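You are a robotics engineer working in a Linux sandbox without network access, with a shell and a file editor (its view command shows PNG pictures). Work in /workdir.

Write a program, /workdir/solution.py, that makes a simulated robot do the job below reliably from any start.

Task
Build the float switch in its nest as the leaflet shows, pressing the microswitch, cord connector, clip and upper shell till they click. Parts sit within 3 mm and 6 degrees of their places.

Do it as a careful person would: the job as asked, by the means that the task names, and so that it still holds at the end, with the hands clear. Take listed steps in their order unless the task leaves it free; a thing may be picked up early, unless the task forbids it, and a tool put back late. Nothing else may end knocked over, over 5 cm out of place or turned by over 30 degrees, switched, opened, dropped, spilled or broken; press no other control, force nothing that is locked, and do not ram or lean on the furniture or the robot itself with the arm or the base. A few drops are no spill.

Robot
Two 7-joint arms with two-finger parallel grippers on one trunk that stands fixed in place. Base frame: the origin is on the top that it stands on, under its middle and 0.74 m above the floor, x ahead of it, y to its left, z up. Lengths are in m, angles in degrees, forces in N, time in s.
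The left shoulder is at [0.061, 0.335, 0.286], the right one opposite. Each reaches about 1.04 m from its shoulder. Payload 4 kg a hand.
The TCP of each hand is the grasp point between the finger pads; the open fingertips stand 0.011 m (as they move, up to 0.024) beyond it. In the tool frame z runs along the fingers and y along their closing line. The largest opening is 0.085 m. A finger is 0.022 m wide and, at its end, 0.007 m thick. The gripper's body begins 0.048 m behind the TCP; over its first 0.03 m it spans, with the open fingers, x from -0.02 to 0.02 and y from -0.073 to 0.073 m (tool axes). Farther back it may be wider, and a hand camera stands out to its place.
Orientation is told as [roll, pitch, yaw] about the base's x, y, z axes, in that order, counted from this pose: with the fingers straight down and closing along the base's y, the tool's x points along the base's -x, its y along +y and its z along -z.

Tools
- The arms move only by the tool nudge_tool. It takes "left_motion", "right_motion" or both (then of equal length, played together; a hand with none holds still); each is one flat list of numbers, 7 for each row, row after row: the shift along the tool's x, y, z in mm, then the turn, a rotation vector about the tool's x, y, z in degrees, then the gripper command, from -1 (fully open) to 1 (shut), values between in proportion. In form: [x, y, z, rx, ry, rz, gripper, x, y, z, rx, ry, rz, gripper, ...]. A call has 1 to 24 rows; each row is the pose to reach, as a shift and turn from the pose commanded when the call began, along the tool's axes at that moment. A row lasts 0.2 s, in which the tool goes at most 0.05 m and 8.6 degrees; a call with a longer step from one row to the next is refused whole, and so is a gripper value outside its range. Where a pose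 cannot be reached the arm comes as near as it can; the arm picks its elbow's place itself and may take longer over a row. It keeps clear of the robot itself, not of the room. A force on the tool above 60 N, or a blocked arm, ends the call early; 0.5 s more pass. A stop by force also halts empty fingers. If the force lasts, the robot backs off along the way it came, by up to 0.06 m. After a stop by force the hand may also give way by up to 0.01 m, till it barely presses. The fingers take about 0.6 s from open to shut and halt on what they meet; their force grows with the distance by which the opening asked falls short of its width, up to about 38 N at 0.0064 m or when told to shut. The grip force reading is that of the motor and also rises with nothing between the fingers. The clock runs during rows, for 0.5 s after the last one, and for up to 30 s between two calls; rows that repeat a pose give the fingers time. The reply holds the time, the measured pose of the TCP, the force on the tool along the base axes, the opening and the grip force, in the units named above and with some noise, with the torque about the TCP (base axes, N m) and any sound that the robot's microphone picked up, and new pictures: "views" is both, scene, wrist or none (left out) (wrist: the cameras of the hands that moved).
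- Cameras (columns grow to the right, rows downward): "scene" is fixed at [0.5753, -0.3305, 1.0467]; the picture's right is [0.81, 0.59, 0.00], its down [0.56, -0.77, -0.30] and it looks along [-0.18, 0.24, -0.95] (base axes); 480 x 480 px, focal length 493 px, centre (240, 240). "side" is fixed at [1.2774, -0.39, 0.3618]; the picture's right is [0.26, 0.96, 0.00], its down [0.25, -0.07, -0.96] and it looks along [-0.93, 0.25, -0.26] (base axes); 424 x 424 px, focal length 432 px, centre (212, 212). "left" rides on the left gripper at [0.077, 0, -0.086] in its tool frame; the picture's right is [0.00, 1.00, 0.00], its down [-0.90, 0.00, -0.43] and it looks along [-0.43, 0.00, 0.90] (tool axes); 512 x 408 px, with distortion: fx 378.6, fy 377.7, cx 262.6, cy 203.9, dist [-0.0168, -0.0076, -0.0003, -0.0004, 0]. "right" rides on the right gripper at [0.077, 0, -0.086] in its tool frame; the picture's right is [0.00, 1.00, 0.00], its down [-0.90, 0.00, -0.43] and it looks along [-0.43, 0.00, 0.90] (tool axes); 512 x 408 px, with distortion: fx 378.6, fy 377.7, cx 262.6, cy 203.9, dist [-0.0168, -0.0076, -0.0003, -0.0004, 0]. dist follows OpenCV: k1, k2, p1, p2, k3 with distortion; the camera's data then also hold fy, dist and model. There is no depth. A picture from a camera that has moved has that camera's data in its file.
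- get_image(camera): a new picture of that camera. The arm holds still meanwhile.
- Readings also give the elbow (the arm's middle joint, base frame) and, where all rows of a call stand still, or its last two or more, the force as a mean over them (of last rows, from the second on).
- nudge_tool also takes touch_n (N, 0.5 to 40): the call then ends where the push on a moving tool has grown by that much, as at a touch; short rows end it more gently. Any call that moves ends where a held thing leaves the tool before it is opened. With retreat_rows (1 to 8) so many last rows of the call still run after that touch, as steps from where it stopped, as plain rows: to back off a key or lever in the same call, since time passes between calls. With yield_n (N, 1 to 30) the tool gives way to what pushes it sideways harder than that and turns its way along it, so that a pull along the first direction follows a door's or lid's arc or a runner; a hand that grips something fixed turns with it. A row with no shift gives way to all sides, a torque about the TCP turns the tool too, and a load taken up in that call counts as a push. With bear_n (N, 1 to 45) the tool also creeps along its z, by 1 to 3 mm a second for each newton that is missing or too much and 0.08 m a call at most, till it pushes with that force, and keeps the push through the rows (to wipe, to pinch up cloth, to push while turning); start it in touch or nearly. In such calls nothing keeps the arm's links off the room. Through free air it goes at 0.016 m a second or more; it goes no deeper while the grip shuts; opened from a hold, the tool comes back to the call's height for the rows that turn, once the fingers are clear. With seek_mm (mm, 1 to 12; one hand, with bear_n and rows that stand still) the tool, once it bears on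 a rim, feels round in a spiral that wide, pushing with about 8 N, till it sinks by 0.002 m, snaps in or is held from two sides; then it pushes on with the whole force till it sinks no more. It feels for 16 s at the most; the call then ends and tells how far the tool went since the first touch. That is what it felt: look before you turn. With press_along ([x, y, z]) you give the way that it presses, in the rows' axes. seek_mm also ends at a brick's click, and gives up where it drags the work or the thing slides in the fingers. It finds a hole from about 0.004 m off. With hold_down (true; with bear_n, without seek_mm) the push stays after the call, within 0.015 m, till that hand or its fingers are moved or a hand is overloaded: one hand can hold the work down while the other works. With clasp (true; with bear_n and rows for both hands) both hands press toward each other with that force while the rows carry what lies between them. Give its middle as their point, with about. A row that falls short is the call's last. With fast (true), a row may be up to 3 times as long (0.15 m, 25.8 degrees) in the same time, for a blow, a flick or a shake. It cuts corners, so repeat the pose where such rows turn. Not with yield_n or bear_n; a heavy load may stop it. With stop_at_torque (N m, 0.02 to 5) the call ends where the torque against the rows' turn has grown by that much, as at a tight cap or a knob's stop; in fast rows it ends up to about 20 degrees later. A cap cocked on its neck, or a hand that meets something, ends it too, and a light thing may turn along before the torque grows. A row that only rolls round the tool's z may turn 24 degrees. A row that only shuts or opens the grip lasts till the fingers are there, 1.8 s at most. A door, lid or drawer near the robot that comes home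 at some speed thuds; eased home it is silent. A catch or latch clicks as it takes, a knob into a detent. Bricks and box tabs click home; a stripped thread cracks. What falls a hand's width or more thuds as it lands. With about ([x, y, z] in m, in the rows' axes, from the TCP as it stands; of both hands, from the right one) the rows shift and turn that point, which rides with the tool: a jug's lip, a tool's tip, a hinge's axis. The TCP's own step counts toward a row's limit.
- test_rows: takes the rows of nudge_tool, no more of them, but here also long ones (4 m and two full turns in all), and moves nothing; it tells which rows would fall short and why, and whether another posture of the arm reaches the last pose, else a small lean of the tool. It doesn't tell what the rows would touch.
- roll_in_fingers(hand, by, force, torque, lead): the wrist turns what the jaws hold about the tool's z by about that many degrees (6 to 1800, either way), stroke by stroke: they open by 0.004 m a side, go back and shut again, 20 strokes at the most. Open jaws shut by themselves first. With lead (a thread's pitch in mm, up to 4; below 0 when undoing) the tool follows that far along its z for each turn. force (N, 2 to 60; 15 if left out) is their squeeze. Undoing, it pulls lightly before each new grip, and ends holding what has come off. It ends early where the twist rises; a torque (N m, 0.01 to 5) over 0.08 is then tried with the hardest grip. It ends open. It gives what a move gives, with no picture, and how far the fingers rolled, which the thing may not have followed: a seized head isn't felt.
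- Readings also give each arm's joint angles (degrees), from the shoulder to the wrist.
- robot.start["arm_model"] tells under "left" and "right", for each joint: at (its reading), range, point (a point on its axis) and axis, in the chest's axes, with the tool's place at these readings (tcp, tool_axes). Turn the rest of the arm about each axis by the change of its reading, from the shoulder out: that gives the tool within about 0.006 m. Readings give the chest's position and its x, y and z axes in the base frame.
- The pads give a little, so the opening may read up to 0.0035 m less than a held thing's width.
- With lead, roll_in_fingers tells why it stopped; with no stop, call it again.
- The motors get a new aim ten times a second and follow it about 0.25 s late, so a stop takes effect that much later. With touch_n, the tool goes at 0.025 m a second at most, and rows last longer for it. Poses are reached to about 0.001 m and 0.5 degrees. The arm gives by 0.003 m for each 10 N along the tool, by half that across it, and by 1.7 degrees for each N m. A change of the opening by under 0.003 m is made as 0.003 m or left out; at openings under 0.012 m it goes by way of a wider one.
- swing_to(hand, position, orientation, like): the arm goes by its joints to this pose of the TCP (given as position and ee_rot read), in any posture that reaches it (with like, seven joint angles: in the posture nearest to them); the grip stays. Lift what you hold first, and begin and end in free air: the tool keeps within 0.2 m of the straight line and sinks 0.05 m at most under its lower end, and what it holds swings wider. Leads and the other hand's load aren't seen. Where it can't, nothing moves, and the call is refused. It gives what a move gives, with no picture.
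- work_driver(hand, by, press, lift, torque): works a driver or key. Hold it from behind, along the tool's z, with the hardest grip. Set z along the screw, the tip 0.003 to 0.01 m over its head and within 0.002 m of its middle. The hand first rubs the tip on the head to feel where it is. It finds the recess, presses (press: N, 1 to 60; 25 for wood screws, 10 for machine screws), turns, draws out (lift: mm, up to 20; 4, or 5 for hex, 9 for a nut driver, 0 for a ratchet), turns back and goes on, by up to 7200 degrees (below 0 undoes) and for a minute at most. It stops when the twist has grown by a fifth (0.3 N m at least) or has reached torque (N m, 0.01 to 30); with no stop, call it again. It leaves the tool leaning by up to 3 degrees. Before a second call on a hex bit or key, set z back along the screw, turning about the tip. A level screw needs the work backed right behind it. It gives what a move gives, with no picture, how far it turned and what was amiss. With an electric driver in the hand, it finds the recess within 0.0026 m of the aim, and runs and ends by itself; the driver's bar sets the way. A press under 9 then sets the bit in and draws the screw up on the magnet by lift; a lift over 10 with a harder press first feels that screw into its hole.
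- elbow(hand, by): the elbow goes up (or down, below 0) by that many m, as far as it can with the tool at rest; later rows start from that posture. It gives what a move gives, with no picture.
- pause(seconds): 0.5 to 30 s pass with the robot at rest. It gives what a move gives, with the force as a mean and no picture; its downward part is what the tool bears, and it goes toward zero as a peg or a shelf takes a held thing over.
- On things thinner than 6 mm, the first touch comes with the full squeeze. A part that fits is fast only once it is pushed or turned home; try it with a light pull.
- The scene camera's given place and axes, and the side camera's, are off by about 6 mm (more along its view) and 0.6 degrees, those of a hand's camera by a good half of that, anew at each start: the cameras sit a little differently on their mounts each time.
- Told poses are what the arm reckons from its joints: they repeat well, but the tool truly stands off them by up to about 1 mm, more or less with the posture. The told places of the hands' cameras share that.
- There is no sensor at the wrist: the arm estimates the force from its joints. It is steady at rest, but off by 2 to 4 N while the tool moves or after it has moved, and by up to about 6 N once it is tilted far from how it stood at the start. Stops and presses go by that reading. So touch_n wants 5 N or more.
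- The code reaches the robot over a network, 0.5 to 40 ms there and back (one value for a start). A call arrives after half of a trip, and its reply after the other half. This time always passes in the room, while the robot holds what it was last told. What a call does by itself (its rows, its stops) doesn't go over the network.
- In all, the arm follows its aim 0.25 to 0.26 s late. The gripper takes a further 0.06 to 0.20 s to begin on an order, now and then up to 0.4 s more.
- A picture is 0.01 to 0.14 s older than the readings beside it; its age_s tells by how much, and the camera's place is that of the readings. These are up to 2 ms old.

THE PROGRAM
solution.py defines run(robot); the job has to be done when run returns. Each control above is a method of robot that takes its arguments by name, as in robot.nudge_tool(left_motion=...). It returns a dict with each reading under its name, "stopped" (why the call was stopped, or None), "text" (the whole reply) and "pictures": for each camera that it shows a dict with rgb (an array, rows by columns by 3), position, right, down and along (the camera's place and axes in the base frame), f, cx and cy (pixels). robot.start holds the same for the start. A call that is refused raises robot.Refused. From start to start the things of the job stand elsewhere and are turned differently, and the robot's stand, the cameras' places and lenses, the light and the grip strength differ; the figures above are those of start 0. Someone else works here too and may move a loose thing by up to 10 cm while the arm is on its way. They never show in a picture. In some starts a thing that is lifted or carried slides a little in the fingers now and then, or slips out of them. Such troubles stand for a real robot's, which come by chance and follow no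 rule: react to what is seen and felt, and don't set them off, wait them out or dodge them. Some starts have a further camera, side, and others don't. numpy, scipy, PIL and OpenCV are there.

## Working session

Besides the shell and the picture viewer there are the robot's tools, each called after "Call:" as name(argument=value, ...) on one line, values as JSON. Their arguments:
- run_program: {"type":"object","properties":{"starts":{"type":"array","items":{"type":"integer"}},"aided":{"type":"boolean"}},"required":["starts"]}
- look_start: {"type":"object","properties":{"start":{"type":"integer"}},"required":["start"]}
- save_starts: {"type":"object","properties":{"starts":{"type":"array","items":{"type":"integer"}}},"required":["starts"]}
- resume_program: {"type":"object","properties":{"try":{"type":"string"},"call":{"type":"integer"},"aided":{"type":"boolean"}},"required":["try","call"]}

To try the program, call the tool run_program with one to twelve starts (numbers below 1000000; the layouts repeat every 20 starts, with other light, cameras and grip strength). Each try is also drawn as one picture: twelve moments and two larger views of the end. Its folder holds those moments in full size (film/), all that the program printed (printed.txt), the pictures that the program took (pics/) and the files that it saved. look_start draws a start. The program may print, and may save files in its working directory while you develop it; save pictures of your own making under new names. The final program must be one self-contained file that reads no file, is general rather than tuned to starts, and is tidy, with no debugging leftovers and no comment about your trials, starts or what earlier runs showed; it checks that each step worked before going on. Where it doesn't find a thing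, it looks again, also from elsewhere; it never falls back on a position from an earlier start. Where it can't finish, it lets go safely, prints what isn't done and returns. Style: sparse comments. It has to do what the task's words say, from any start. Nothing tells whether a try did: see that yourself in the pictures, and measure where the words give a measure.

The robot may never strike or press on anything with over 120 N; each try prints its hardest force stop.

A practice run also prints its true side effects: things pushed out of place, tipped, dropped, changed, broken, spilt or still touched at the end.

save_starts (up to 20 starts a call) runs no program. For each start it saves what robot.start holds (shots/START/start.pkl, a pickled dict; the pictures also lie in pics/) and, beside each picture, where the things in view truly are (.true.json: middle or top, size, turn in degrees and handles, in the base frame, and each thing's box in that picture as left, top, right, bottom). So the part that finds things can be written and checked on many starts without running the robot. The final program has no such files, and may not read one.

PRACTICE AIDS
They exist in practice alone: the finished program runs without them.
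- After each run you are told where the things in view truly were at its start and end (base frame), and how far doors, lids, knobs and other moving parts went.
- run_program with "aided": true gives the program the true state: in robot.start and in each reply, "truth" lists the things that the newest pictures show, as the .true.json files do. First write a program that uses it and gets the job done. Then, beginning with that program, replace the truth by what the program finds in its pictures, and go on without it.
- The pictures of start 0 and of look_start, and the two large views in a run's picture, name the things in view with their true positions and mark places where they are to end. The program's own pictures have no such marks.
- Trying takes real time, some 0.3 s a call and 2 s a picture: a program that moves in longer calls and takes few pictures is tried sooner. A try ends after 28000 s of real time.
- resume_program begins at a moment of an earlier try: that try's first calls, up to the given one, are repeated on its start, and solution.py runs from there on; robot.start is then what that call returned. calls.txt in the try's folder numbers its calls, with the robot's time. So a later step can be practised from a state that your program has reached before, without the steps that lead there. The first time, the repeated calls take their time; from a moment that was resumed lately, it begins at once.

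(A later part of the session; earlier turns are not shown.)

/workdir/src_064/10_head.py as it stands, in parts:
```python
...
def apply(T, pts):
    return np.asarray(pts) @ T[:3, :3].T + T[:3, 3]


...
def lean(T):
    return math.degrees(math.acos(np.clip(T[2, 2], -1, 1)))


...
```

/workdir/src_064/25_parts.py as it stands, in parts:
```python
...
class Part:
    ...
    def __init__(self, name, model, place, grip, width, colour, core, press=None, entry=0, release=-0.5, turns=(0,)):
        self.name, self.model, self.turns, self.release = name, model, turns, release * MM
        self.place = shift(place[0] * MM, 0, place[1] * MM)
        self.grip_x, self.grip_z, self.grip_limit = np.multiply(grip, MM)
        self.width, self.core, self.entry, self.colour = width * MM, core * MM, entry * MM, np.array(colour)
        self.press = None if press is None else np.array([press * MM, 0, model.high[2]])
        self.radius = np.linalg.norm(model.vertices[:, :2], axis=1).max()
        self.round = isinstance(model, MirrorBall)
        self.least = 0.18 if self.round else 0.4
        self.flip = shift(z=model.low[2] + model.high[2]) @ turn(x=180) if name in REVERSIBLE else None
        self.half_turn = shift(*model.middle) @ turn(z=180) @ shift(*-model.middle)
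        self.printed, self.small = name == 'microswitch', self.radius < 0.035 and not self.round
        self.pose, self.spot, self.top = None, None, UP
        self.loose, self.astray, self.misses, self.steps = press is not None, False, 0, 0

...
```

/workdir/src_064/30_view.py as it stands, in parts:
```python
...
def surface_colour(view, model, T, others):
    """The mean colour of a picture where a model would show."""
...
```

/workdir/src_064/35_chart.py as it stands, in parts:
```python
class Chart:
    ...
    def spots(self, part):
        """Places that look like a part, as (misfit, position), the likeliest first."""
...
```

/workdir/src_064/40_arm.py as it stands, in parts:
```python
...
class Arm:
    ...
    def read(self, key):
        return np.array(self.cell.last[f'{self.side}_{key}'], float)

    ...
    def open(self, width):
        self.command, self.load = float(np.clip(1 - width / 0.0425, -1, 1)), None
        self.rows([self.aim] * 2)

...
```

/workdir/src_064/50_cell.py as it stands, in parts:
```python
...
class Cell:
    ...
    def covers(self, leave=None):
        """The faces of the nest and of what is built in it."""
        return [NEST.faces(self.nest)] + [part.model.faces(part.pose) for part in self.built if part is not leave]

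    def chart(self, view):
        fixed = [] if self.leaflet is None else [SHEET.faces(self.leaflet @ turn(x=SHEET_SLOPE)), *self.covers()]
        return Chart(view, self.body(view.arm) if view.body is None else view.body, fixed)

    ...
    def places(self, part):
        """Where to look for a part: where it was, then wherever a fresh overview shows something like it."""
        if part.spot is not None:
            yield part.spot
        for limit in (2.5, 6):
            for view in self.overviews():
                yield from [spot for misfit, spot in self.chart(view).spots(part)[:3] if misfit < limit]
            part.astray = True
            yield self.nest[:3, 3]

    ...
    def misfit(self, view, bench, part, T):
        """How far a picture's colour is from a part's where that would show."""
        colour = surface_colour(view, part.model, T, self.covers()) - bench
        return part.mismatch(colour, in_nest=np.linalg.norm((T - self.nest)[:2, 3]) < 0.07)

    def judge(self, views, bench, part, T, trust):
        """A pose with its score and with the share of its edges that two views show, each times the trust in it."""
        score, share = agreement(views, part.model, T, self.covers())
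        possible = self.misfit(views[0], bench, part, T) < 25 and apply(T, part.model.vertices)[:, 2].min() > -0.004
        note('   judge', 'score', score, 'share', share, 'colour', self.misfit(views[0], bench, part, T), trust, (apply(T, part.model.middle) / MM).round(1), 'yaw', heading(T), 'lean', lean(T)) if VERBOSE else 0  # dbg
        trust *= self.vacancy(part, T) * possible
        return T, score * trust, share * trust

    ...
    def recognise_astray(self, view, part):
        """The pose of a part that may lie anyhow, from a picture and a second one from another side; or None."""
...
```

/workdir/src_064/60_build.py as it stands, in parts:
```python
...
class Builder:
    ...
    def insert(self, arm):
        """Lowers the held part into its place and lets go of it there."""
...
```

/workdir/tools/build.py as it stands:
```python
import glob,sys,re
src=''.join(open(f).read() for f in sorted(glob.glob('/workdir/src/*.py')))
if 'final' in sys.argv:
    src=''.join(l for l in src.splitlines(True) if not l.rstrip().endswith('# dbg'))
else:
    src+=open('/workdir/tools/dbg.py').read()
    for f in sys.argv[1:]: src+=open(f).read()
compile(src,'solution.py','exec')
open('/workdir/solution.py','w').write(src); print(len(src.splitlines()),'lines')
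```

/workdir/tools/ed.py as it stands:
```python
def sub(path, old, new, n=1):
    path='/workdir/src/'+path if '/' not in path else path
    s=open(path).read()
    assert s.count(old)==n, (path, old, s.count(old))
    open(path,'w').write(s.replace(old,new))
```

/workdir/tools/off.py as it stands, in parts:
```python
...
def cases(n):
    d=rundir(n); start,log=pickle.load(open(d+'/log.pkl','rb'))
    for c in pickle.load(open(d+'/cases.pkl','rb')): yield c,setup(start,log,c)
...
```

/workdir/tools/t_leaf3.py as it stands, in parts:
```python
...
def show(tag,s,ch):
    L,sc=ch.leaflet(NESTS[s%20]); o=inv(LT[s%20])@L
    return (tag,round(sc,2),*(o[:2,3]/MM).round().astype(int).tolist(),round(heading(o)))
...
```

```bash
cd /workdir && python3 - <<'E'
exec(open('tools/ed.py').read())
sub('src/50_cell.py',"""                yield from [spot for misfit, spot in self.chart(view).spots(part)[:3] if misfit < limit]
""","""                spots = self.chart(view).spots(part)
                yield from [spot for misfit, spot in spots[:3] if misfit < limit + 4 * (len(spots) == 1)]
""")
sub('src/50_cell.py',"""        \"\"\"How far a picture's colour is from a part's where that would show.\"\"\"
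        colour = surface_colour(view, part.model, T, self.covers()) - bench
""","""        \"\"\"How far a picture's colour is from a part's where that would show; all blacks count alike.\"\"\"
        colour = np.maximum(surface_colour(view, part.model, T, self.covers()) - bench, [-0.85, -np.inf, -np.inf])
""")
sub('src/50_cell.py',"""        possible = self.misfit(views[0], bench, part, T) < 25 and apply(T, part.model.vertices)[:, 2].min() > -0.004
""","""        possible = (self.misfit(views[0], bench, part, T) < (15 if part.vivid else 25)
                    and apply(T, part.model.vertices)[:, 2].min() > -0.004)
""")
sub('src/25_parts.py',"""        self.round = isinstance(model, MirrorBall)
""","""        self.round, self.vivid = isinstance(model, MirrorBall), np.linalg.norm(colour[1:]) > 0.5
""")
E
python3 tools/build.py; awk 'length>120 && !/# dbg/' src/*.py
cat > /tmp/col.py <<'E'
import sys; sys.path.insert(0,'/workdir/tools')
exec(open('/workdir/tools/off.py').read())
VERBOSE=False
for run,name,only_none in (('064_start166','clip',0),('042_start85','striker',0),('042_start63','microswitch',0),('042_start69','microswitch',0),('029_start32','microswitch',0),('042_start85','microswitch',0)):
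    k=0
    for c,(b,cell,part,first,second) in cases(run):
        if c['part']!=name or (name=='striker' and c['found'] is None): continue
        k+=1
        if k>4: break
        T=cell.recognise_astray(first,part)
        f=lambda T: None if T is None else ((apply(T,part.model.middle)*1000).round(),round(lean(T)))
        print(run,name,'was',f(c['found']),'now',f(T),'truth',None if not c['truth'] else c['truth']['centre'],flush=True)
E
timeout 570 python3 /tmp/col.py 2>&1 | tail -50
```

```text
1993 lines
064_start166 clip was (array([541.,  11.,  13.]), 26) now None truth None
064_start166 clip was None now None truth None
064_start166 clip was None now None truth None
064_start166 clip was (array([ 400., -218.,    8.]), 0) now (array([ 400., -218.,    7.]), 0) truth None
042_start85 striker was (array([ 172., -222.,   10.]), 0) now (array([ 172., -222.,   10.]), 0) truth [0.172, -0.221, 0.01]
042_start85 striker was (array([ 348., -403.,    6.]), 90) now None truth [0.273, -0.273, 0.023]
042_start85 striker was (array([ 273., -271.,   19.]), 85) now (array([ 273., -271.,   18.]), 88) truth [0.273, -0.273, 0.023]
042_start63 microswitch was None now None truth [0.509, -0.049, 0.022]
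042_start63 microswitch was (array([508., -43.,  31.]), 76) now (array([511., -45.,  25.]), 148) truth [0.509, -0.049, 0.022]
042_start63 microswitch was None now None truth [0.509, -0.049, 0.022]
042_start63 microswitch was (array([510., -46.,  21.]), 20) now (array([510., -46.,  21.]), 21) truth [0.509, -0.049, 0.022]
042_start69 microswitch was None now None truth [0.502, -0.053, 0.021]
042_start69 microswitch was (array([500., -54.,  18.]), 174) now (array([500., -54.,  18.]), 171) truth [0.502, -0.053, 0.021]
042_start69 microswitch was (array([ 495., -141.,    5.]), 175) now (array([ 495., -141.,    5.]), 180) truth [0.497, -0.142, 0.005]
042_start69 microswitch was None now (array([ 516., -147.,   13.]), 90) truth [0.516, -0.15, 0.014]
029_start32 microswitch was None now (array([ 412., -227.,    5.]), 180) truth [0.411, -0.229, 0.005]
029_start32 microswitch was (array([ 412., -228.,    6.]), 180) now (array([ 412., -228.,    6.]), 180) truth [0.411, -0.229, 0.005]
029_start32 microswitch was (array([ 419., -289.,   13.]), 90) now (array([ 419., -289.,   14.]), 90) truth [0.421, -0.29, 0.014]
029_start32 microswitch was (array([ 402., -264.,    4.]), 0) now (array([ 402., -264.,    4.]), 0) truth [0.4, -0.265, 0.005]
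042_start85 microswitch was None now None truth [0.296, -0.286, 0.025]
042_start85 microswitch was (array([ 295., -285.,   27.]), 114) now (array([ 296., -285.,   27.]), 109) truth [0.296, -0.286, 0.025]
042_start85 microswitch was (array([ 400., -231.,   11.]), 90) now (array([ 400., -231.,   11.]), 90) truth [0.4, -0.232, 0.009]
042_start85 microswitch was (array([ 421., -252.,    5.]), 0) now (array([ 421., -252.,    5.]), 0) truth [0.42, -0.252, 0.005]
```

```bash
cd /workdir && cp -r src src_065 && printf 'def run(robot):\n    robot.pause(seconds=1)\n' > solution.py
```

```text
(no output)
```

Call:
resume_program(try="057_start159", call=214)

```text
start 159: the program ran to its end; ended at 312 s after 1 calls; force stops 0; side effects: none; picture: runs/065_start159/film.png
truly, at the start (base frame, m): lower shell middle [0.384, -0.19, 0.009], turned -65.0 degrees; ball cage middle [0.294, -0.211, 0.008], turned -40.0 degrees; striker middle [0.474, -0.254, 0.01], turned -18.0 degrees; steel ball middle [0.57, 0.016, 0.01], turned -27.0 degrees; microswitch middle [0.554, 0.079, 0.005], turned -58.0 degrees; cord connector middle [0.608, -0.203, 0.008], turned 94.0 degrees; cage clip middle [0.23, -0.009, 0.008], turned 26.0 degrees; upper shell middle [0.662, -0.059, 0.014], turned 115.0 degrees; leaflet middle [0.558, 0.25, 0.133], turned 11.0 degrees
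truly, at the end (base frame, m): lower shell middle [0.502, -0.1, 0.017], turned 0.0 degrees; ball cage middle [0.484, -0.1, 0.02], turned 0.0 degrees; striker middle [0.506, -0.1, 0.025], turned 1.0 degrees; steel ball middle [0.481, -0.1, 0.025], turned -27.0 degrees; microswitch middle [0.524, -0.1, 0.023], turned 1.0 degrees; cord connector middle [0.56, -0.1, 0.022], turned 0.0 degrees; cage clip middle [0.484, -0.1, 0.032], turned 0.0 degrees; upper shell middle [0.662, -0.059, 0.014], turned 115.0 degrees; leaflet middle [0.558, 0.25, 0.133], turned 11.0 degrees
```

Call:
resume_program(try="057_start159", call=239)

```text
start 159: the program ran to its end; ended at 364 s after 1 calls; force stops 0; side effects: none; picture: runs/066_start159/film.png
truly, at the start (base frame, m): lower shell middle [0.384, -0.19, 0.009], turned -65.0 degrees; ball cage middle [0.294, -0.211, 0.008], turned -40.0 degrees; striker middle [0.474, -0.254, 0.01], turned -18.0 degrees; steel ball middle [0.57, 0.016, 0.01], turned -27.0 degrees; microswitch middle [0.554, 0.079, 0.005], turned -58.0 degrees; cord connector middle [0.608, -0.203, 0.008], turned 94.0 degrees; cage clip middle [0.23, -0.009, 0.008], turned 26.0 degrees; upper shell middle [0.662, -0.059, 0.014], turned 115.0 degrees; leaflet middle [0.558, 0.25, 0.133], turned 11.0 degrees
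truly, at the end (base frame, m): lower shell middle [0.502, -0.1, 0.017], turned 0.0 degrees; ball cage middle [0.484, -0.1, 0.02], turned 0.0 degrees; striker middle [0.506, -0.1, 0.025], turned 1.0 degrees; microswitch middle [0.525, -0.1, 0.023], turned 1.0 degrees; cord connector middle [0.56, -0.1, 0.022], turned 0.0 degrees; cage clip middle [0.484, -0.1, 0.032], turned 0.0 degrees; upper shell middle [0.502, -0.1, 0.034], turned 0.0 degrees; leaflet middle [0.558, 0.25, 0.133], turned 11.0 degrees
```

```bash
cd /workdir && tail -12 runs/057_start159/calls.txt; ls runs/057_start159
```

```text
239 363.2 s get_image
240 365.3 s nudge_tool
241 367.2 s nudge_tool
242 370.6 s nudge_tool
243 372.3 s nudge_tool
244 373.5 s nudge_tool
245 374.6 s nudge_tool
246 375.7 s nudge_tool
247 377.7 s nudge_tool
248 378.8 s nudge_tool
249 380.4 s nudge_tool
250 384.7 s swing_to
calls.txt
film
film.png
pics
printed.txt
solution.py
```

```bash
cd /workdir && cat > solution.py <<'E'
def run(robot):
    for camera in ('scene', 'left', 'right', 'side'):
        try:
            r = robot.get_image(camera=camera)
        except robot.Refused:
            continue
        print(camera, [(t['name'], t['centre']) for t in r.get('truth', []) if t['name'] in ('steel ball', 'striker', 'lower shell')])
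E
```

```text
(no output)
```

Call:
resume_program(try="057_start159", call=239, aided=true)

```text
start 159: the program ran to its end; ended at 362 s after 4 calls; force stops 0; side effects: none; picture: runs/067_start159/film.png
truly, at the start (base frame, m): lower shell middle [0.384, -0.19, 0.009], turned -65.0 degrees; ball cage middle [0.294, -0.211, 0.008], turned -40.0 degrees; striker middle [0.474, -0.254, 0.01], turned -18.0 degrees; steel ball middle [0.57, 0.016, 0.01], turned -27.0 degrees; microswitch middle [0.554, 0.079, 0.005], turned -58.0 degrees; cord connector middle [0.608, -0.203, 0.008], turned 94.0 degrees; cage clip middle [0.23, -0.009, 0.008], turned 26.0 degrees; upper shell middle [0.662, -0.059, 0.014], turned 115.0 degrees; leaflet middle [0.558, 0.25, 0.133], turned 11.0 degrees
truly, at the end (base frame, m): lower shell middle [0.502, -0.1, 0.017], turned 0.0 degrees; cord connector middle [0.56, -0.1, 0.022], turned 0.0 degrees; upper shell middle [0.502, -0.1, 0.034], turned 0.0 degrees; leaflet middle [0.558, 0.25, 0.133], turned 11.0 degrees
scene [('lower shell', [0.502, -0.1, 0.017])]
left [('lower shell', [0.502, -0.1, 0.017])]
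right [('lower shell', [0.502, -0.1, 0.017])]
side [('lower shell', [0.502, -0.1, 0.017])]
```

```bash
cd /workdir && printf 'def run(robot):\n    robot.pause(seconds=1)\n' > solution.py
```

```text
(no output)
```

Call:
resume_program(try="057_start159", call=242)

```text
start 159: the program ran to its end; ended at 371 s after 1 calls; force stops 0; side effects: fs upper is still touched; picture: runs/068_start159/film.png
truly, at the start (base frame, m): lower shell middle [0.384, -0.19, 0.009], turned -65.0 degrees; ball cage middle [0.294, -0.211, 0.008], turned -40.0 degrees; striker middle [0.474, -0.254, 0.01], turned -18.0 degrees; steel ball middle [0.57, 0.016, 0.01], turned -27.0 degrees; microswitch middle [0.554, 0.079, 0.005], turned -58.0 degrees; cord connector middle [0.608, -0.203, 0.008], turned 94.0 degrees; cage clip middle [0.23, -0.009, 0.008], turned 26.0 degrees; upper shell middle [0.662, -0.059, 0.014], turned 115.0 degrees; leaflet middle [0.558, 0.25, 0.133], turned 11.0 degrees
truly, at the end (base frame, m): lower shell middle [0.502, -0.1, 0.017], turned 0.0 degrees; cord connector middle [0.56, -0.1, 0.022], turned 0.0 degrees; upper shell middle [0.502, -0.1, 0.034], turned 0.0 degrees; leaflet middle [0.558, 0.25, 0.133], turned 11.0 degrees
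```

Call:
resume_program(try="057_start159", call=246)

```text
start 159: the program ran to its end; ended at 376 s after 1 calls; force stops 0; side effects: fs upper is still touched; picture: runs/069_start159/film.png
truly, at the start (base frame, m): lower shell middle [0.384, -0.19, 0.009], turned -65.0 degrees; ball cage middle [0.294, -0.211, 0.008], turned -40.0 degrees; striker middle [0.474, -0.254, 0.01], turned -18.0 degrees; steel ball middle [0.57, 0.016, 0.01], turned -27.0 degrees; microswitch middle [0.554, 0.079, 0.005], turned -58.0 degrees; cord connector middle [0.608, -0.203, 0.008], turned 94.0 degrees; cage clip middle [0.23, -0.009, 0.008], turned 26.0 degrees; upper shell middle [0.662, -0.059, 0.014], turned 115.0 degrees; leaflet middle [0.558, 0.25, 0.133], turned 11.0 degrees
truly, at the end (base frame, m): lower shell middle [0.502, -0.1, 0.016], turned 0.0 degrees; cord connector middle [0.56, -0.1, 0.022], turned 0.0 degrees; upper shell middle [0.501, -0.1, 0.033], turned 0.0 degrees; leaflet middle [0.558, 0.25, 0.133], turned 11.0 degrees
```

```bash
cd /workdir && python3 tools/build.py
```

```text
1993 lines
```

Call:
run_program(starts=[172,173,174,175,176,177,178,179,180,181,182,183])

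```text
start 172: the program ran to its end; ended at 585 s after 370 calls; force stops 0; side effects: none; picture: runs/070_start172/film.png
truly, at the start (base frame, m): lower shell middle [0.138, -0.203, 0.009], turned -117.0 degrees; ball cage middle [0.449, -0.228, 0.008], turned -19.0 degrees; striker middle [0.379, 0.117, 0.01], turned -3.0 degrees; steel ball middle [0.262, -0.474, 0.01], turned 11.0 degrees; microswitch middle [0.317, 0.034, 0.005], turned 127.0 degrees; cord connector middle [0.345, -0.281, 0.008], turned 117.0 degrees; cage clip middle [0.213, 0.026, 0.008], turned 60.0 degrees; upper shell middle [0.416, -0.097, 0.014], turned 70.0 degrees; leaflet middle [0.653, -0.168, 0.133], turned -72.0 degrees
truly, at the end (base frame, m): lower shell middle [0.3, -0.152, 0.017], turned -90.0 degrees; ball cage middle [0.301, -0.135, 0.02], turned -90.0 degrees; striker middle [0.301, -0.148, 0.025], turned -91.0 degrees; steel ball middle [0.3, -0.125, 0.024], turned 19.0 degrees; microswitch middle [0.3, -0.174, 0.023], turned -90.0 degrees; cord connector middle [0.3, -0.21, 0.022], turned -90.0 degrees; cage clip middle [0.301, -0.135, 0.032], turned 90.0 degrees; upper shell middle [0.3, -0.152, 0.032], turned -90.0 degrees
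Trouble: the cord connector is not as it was seen
Trouble: the cord connector is not as it was seen
The float switch is built.
END sim time 584.6 calls 370 real 853

start 173: the program ran to its end; ended at 379 s after 245 calls; force stops 0; side effects: none; picture: runs/070_start173/film.png
truly, at the start (base frame, m): lower shell middle [0.205, -0.054, 0.009], turned 39.0 degrees; ball cage middle [0.423, -0.169, 0.008], turned 173.0 degrees; striker middle [0.498, 0.039, 0.01], turned 77.0 degrees; steel ball middle [0.535, -0.177, 0.01], turned 5.0 degrees; microswitch middle [0.43, 0.089, 0.005], turned 129.0 degrees; cord connector middle [0.308, -0.059, 0.008], turned 164.0 degrees; cage clip middle [0.623, 0.032, 0.008], turned -50.0 degrees; upper shell middle [0.322, -0.212, 0.014], turned 157.0 degrees; leaflet middle [0.468, 0.313, 0.133], turned 8.0 degrees
truly, at the end (base frame, m): lower shell middle [0.452, -0.05, 0.017], turned 0.0 degrees; ball cage middle [0.435, -0.05, 0.02], turned 0.0 degrees; striker middle [0.456, -0.05, 0.025], turned 0.0 degrees; steel ball middle [0.43, -0.05, 0.024], turned 6.0 degrees; microswitch middle [0.474, -0.05, 0.023], turned 0.0 degrees; cord connector middle [0.51, -0.05, 0.022], turned 0.0 degrees; cage clip middle [0.435, -0.05, 0.032], turned 0.0 degrees; upper shell middle [0.452, -0.05, 0.032], turned 0.0 degrees
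The float switch is built.
END sim time 379.4 calls 245 real 572

start 174: the program ran to its end; ended at 491 s after 291 calls; force stops 0; side effects: none; picture: runs/070_start174/film.png
truly, at the start (base frame, m): lower shell middle [0.333, -0.12, 0.009], turned 136.0 degrees; ball cage middle [0.175, -0.073, 0.008], turned -61.0 degrees; striker middle [0.651, 0.001, 0.01], turned 92.0 degrees; steel ball middle [0.726, -0.235, 0.01], turned -139.0 degrees; microswitch middle [0.539, -0.152, 0.005], turned -144.0 degrees; cord connector middle [0.526, -0.218, 0.008], turned 38.0 degrees; cage clip middle [0.375, 0.062, 0.008], turned 57.0 degrees; upper shell middle [0.754, -0.021, 0.014], turned 97.0 degrees; leaflet middle [0.472, 0.294, 0.133], turned -6.0 degrees
truly, at the end (base frame, m): lower shell middle [0.502, -0.05, 0.017], turned 0.0 degrees; ball cage middle [0.485, -0.051, 0.02], turned 0.0 degrees; striker middle [0.506, -0.05, 0.025], turned -1.0 degrees; steel ball middle [0.481, -0.05, 0.024], turned -180.0 degrees; microswitch middle [0.524, -0.05, 0.023], turned 0.0 degrees; cord connector middle [0.56, -0.05, 0.022], turned 0.0 degrees; cage clip middle [0.485, -0.051, 0.032], turned 0.0 degrees; upper shell middle [0.502, -0.05, 0.032], turned 0.0 degrees
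Trouble: the cord connector is not as it was seen
The float switch is built.
END sim time 490.7 calls 289 real 717

start 175: the program ran to its end; ended at 683 s after 363 calls; force stops 0; side effects: none; picture: runs/070_start175/film.png
truly, at the start (base frame, m): lower shell middle [0.294, -0.111, 0.009], turned 132.0 degrees; ball cage middle [0.295, -0.382, 0.008], turned -80.0 degrees; striker middle [0.412, -0.199, 0.01], turned 49.0 degrees; steel ball middle [0.392, -0.329, 0.01], turned 20.0 degrees; microswitch middle [0.125, -0.1, 0.005], turned -22.0 degrees; cord connector middle [0.424, -0.392, 0.008], turned -27.0 degrees; cage clip middle [0.18, -0.315, 0.008], turned 138.0 degrees; upper shell middle [0.512, -0.293, 0.014], turned 62.0 degrees; leaflet middle [0.497, 0.011, 0.133], turned -39.0 degrees
truly, at the end (base frame, m): lower shell middle [0.214, -0.213, 0.017], turned -45.0 degrees; ball cage middle [0.201, -0.202, 0.02], turned -45.0 degrees; striker middle [0.216, -0.217, 0.025], turned -45.0 degrees; steel ball middle [0.198, -0.199, 0.024], turned 170.0 degrees; microswitch middle [0.23, -0.229, 0.023], turned -44.0 degrees; cord connector middle [0.255, -0.254, 0.022], turned -45.0 degrees; cage clip middle [0.201, -0.202, 0.032], turned 135.0 degrees; upper shell middle [0.214, -0.213, 0.032], turned -44.0 degrees
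Trouble: the clip is not as it was seen
The float switch is built.
END sim time 683.3 calls 363 real 855

start 176: the program ran to its end; ended at 562 s after 325 calls; force stops 0; side effects: none; picture: runs/070_start176/film.png
truly, at the start (base frame, m): lower shell middle [0.122, -0.034, 0.009], turned -33.0 degrees; ball cage middle [0.518, 0.071, 0.008], turned -35.0 degrees; striker middle [0.266, 0.011, 0.01], turned 175.0 degrees; steel ball middle [0.34, 0.066, 0.01], turned -15.0 degrees; microswitch middle [0.205, 0.11, 0.005], turned 5.0 degrees; cord connector middle [0.5, -0.227, 0.008], turned -11.0 degrees; cage clip middle [0.253, -0.083, 0.008], turned 26.0 degrees; upper shell middle [0.641, -0.102, 0.014], turned 105.0 degrees; leaflet middle [0.394, 0.26, 0.133], turned 3.0 degrees
truly, at the end (base frame, m): lower shell middle [0.402, -0.05, 0.017], turned 0.0 degrees; ball cage middle [0.384, -0.05, 0.02], turned 0.0 degrees; striker middle [0.406, -0.05, 0.025], turned 0.0 degrees; steel ball middle [0.381, -0.05, 0.024], turned -15.0 degrees; microswitch middle [0.424, -0.05, 0.023], turned 0.0 degrees; cord connector middle [0.46, -0.05, 0.022], turned 0.0 degrees; cage clip middle [0.384, -0.05, 0.032], turned 0.0 degrees; upper shell middle [0.402, -0.05, 0.032], turned 0.0 degrees
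Trouble: the lower shell slipped out of the fingers
The float switch is built.
END sim time 562.2 calls 325 real 734

start 177: the program ran to its end; ended at 386 s after 246 calls; force stops 0; side effects: none; picture: runs/070_start177/film.png
truly, at the start (base frame, m): lower shell middle [0.237, -0.215, 0.009], turned -153.0 degrees; ball cage middle [0.228, -0.037, 0.008], turned 174.0 degrees; striker middle [0.246, 0.037, 0.01], turned 39.0 degrees; steel ball middle [0.603, -0.134, 0.01], turned -58.0 degrees; microswitch middle [0.188, 0.02, 0.005], turned 32.0 degrees; cord connector middle [0.335, -0.267, 0.008], turned -166.0 degrees; cage clip middle [0.464, -0.175, 0.008], turned -143.0 degrees; upper shell middle [0.488, 0.031, 0.014], turned -61.0 degrees; leaflet middle [0.425, 0.257, 0.133], turned -8.0 degrees
truly, at the end (base frame, m): lower shell middle [0.402, -0.1, 0.017], turned 0.0 degrees; ball cage middle [0.385, -0.1, 0.02], turned 0.0 degrees; striker middle [0.407, -0.1, 0.025], turned 0.0 degrees; steel ball middle [0.382, -0.1, 0.024], turned -38.0 degrees; microswitch middle [0.424, -0.1, 0.023], turned 0.0 degrees; cord connector middle [0.46, -0.099, 0.022], turned 0.0 degrees; cage clip middle [0.385, -0.1, 0.032], turned -180.0 degrees; upper shell middle [0.402, -0.1, 0.032], turned 1.0 degrees
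The float switch is built.
END sim time 386.0 calls 246 real 573

start 178: the program ran to its end; ended at 365 s after 242 calls; force stops 0; side effects: none; picture: runs/070_start178/film.png
truly, at the start (base frame, m): lower shell middle [0.419, 0.093, 0.009], turned -31.0 degrees; ball cage middle [0.41, -0.292, 0.008], turned 68.0 degrees; striker middle [0.361, 0.008, 0.01], turned -75.0 degrees; steel ball middle [0.172, -0.244, 0.01], turned 32.0 degrees; microswitch middle [0.243, 0.118, 0.005], turned -42.0 degrees; cord connector middle [0.301, 0.018, 0.008], turned 66.0 degrees; cage clip middle [0.201, 0.056, 0.008], turned 124.0 degrees; upper shell middle [0.314, -0.427, 0.014], turned 11.0 degrees; leaflet middle [0.652, -0.093, 0.133], turned -84.0 degrees
truly, at the end (base frame, m): lower shell middle [0.3, -0.152, 0.017], turned -90.0 degrees; ball cage middle [0.3, -0.134, 0.02], turned -90.0 degrees; striker middle [0.3, -0.156, 0.025], turned -90.0 degrees; steel ball middle [0.3, -0.132, 0.024], turned 163.0 degrees; microswitch middle [0.3, -0.174, 0.023], turned -90.0 degrees; cord connector middle [0.3, -0.21, 0.022], turned -90.0 degrees; cage clip middle [0.3, -0.134, 0.032], turned 90.0 degrees; upper shell middle [0.3, -0.152, 0.032], turned -90.0 degrees
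The float switch is built.
END sim time 365.5 calls 242 real 567

start 179: the program ran to its end; ended at 424 s after 271 calls; force stops 0; side effects: none; picture: runs/070_start179/film.png
truly, at the start (base frame, m): lower shell middle [0.384, -0.19, 0.009], turned -65.0 degrees; ball cage middle [0.294, -0.211, 0.008], turned -40.0 degrees; striker middle [0.474, -0.254, 0.01], turned -18.0 degrees; steel ball middle [0.57, 0.015, 0.01], turned -27.0 degrees; microswitch middle [0.554, 0.079, 0.005], turned -58.0 degrees; cord connector middle [0.608, -0.203, 0.008], turned 94.0 degrees; cage clip middle [0.23, -0.009, 0.008], turned 26.0 degrees; upper shell middle [0.662, -0.059, 0.014], turned 115.0 degrees; leaflet middle [0.558, 0.25, 0.133], turned 11.0 degrees
truly, at the end (base frame, m): lower shell middle [0.502, -0.1, 0.017], turned 0.0 degrees; ball cage middle [0.485, -0.101, 0.02], turned 0.0 degrees; striker middle [0.507, -0.101, 0.025], turned 0.0 degrees; steel ball middle [0.481, -0.101, 0.024], turned -46.0 degrees; microswitch middle [0.525, -0.1, 0.023], turned 0.0 degrees; cord connector middle [0.56, -0.1, 0.022], turned 0.0 degrees; cage clip middle [0.485, -0.101, 0.032], turned 0.0 degrees; upper shell middle [0.502, -0.1, 0.032], turned 1.0 degrees
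The float switch is built.
END sim time 423.8 calls 271 real 641

start 180: the program ran to its end; ended at 415 s after 260 calls; force stops 0; side effects: none; picture: runs/070_start180/film.png
truly, at the start (base frame, m): lower shell middle [0.15, 0.067, 0.009], turned -81.0 degrees; ball cage middle [0.26, -0.038, 0.008], turned 13.0 degrees; striker middle [0.405, -0.215, 0.01], turned -114.0 degrees; steel ball middle [0.501, -0.2, 0.01], turned -26.0 degrees; microswitch middle [0.28, -0.171, 0.005], turned 154.0 degrees; cord connector middle [0.424, 0.046, 0.008], turned -91.0 degrees; cage clip middle [0.721, -0.03, 0.008], turned 28.0 degrees; upper shell middle [0.514, -0.35, 0.014], turned -64.0 degrees; leaflet middle [0.433, 0.254, 0.133], turned -5.0 degrees
truly, at the end (base frame, m): lower shell middle [0.452, -0.1, 0.017], turned 0.0 degrees; ball cage middle [0.434, -0.1, 0.02], turned 1.0 degrees; striker middle [0.455, -0.099, 0.025], turned 0.0 degrees; steel ball middle [0.43, -0.1, 0.024], turned -25.0 degrees; microswitch middle [0.474, -0.1, 0.023], turned 1.0 degrees; cord connector middle [0.51, -0.099, 0.022], turned 0.0 degrees; cage clip middle [0.434, -0.1, 0.032], turned 1.0 degrees; upper shell middle [0.452, -0.1, 0.032], turned 0.0 degrees
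The float switch is built.
END sim time 414.8 calls 260 real 606

start 181: the program ran to its end; ended at 399 s after 252 calls; force stops 0; side effects: none; picture: runs/070_start181/film.png
truly, at the start (base frame, m): lower shell middle [0.41, 0.081, 0.009], turned 147.0 degrees; ball cage middle [0.294, -0.182, 0.008], turned 87.0 degrees; striker middle [0.281, -0.077, 0.01], turned 38.0 degrees; steel ball middle [0.616, -0.081, 0.01], turned -126.0 degrees; microswitch middle [0.184, -0.176, 0.005], turned 151.0 degrees; cord connector middle [0.528, 0.001, 0.008], turned -111.0 degrees; cage clip middle [0.734, -0.087, 0.008], turned 59.0 degrees; upper shell middle [0.399, -0.247, 0.014], turned 166.0 degrees; leaflet middle [0.417, 0.258, 0.133], turned 3.0 degrees
truly, at the end (base frame, m): lower shell middle [0.452, -0.1, 0.017], turned 0.0 degrees; ball cage middle [0.435, -0.1, 0.02], turned 0.0 degrees; striker middle [0.457, -0.1, 0.025], turned 0.0 degrees; steel ball middle [0.432, -0.099, 0.024], turned -128.0 degrees; microswitch middle [0.475, -0.1, 0.023], turned 0.0 degrees; cord connector middle [0.51, -0.1, 0.022], turned 0.0 degrees; cage clip middle [0.435, -0.1, 0.032], turned 179.0 degrees; upper shell middle [0.452, -0.1, 0.032], turned 0.0 degrees
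Trouble: the microswitch is not as it was seen
The float switch is built.
END sim time 399.4 calls 252 real 603

start 182: the program ran to its end; ended at 435 s after 280 calls; force stops 0; side effects: none; picture: runs/070_start182/film.png
truly, at the start (base frame, m): lower shell middle [0.35, -0.112, 0.009], turned -92.0 degrees; ball cage middle [0.387, 0.141, 0.008], turned -87.0 degrees; striker middle [0.209, 0.006, 0.01], turned -44.0 degrees; steel ball middle [0.564, 0.045, 0.01], turned -83.0 degrees; microswitch middle [0.273, -0.054, 0.005], turned 0.0 degrees; cord connector middle [0.524, 0.041, 0.008], turned -58.0 degrees; cage clip middle [0.723, 0.064, 0.008], turned -30.0 degrees; upper shell middle [0.7, -0.053, 0.014], turned 21.0 degrees; leaflet middle [0.498, 0.31, 0.133], turned -5.0 degrees
truly, at the end (base frame, m): lower shell middle [0.502, -0.05, 0.017], turned 0.0 degrees; ball cage middle [0.485, -0.051, 0.02], turned 0.0 degrees; striker middle [0.507, -0.051, 0.025], turned 0.0 degrees; steel ball middle [0.481, -0.05, 0.024], turned -82.0 degrees; microswitch middle [0.524, -0.05, 0.023], turned 0.0 degrees; cord connector middle [0.56, -0.05, 0.022], turned 0.0 degrees; cage clip middle [0.485, -0.051, 0.032], turned 0.0 degrees; upper shell middle [0.502, -0.05, 0.032], turned 1.0 degrees
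Trouble: the upper shell is not as it was seen
The float switch is built.
END sim time 435.1 calls 280 real 665

start 183: the program ran to its end; ended at 378 s after 250 calls; force stops 0; side effects: none; picture: runs/070_start183/film.png
truly, at the start (base frame, m): lower shell middle [0.366, -0.175, 0.009], turned -130.0 degrees; ball cage middle [0.321, -0.013, 0.008], turned -74.0 degrees; striker middle [0.319, 0.103, 0.01], turned -34.0 degrees; steel ball middle [0.739, 0.13, 0.01], turned -36.0 degrees; microswitch middle [0.38, -0.06, 0.005], turned 35.0 degrees; cord connector middle [0.524, -0.183, 0.008], turned 55.0 degrees; cage clip middle [0.537, 0.112, 0.008], turned 80.0 degrees; upper shell middle [0.639, 0.064, 0.014], turned 91.0 degrees; leaflet middle [0.592, 0.299, 0.133], turned -4.0 degrees
truly, at the end (base frame, m): lower shell middle [0.502, -0.05, 0.017], turned 0.0 degrees; ball cage middle [0.484, -0.05, 0.02], turned 0.0 degrees; striker middle [0.5, -0.05, 0.025], turned 1.0 degrees; steel ball middle [0.48, -0.05, 0.024], turned -38.0 degrees; microswitch middle [0.524, -0.05, 0.023], turned 0.0 degrees; cord connector middle [0.56, -0.05, 0.022], turned 1.0 degrees; cage clip middle [0.484, -0.05, 0.032], turned 0.0 degrees; upper shell middle [0.502, -0.05, 0.032], turned 0.0 degrees
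The float switch is built.
END sim time 377.5 calls 250 real 574
```

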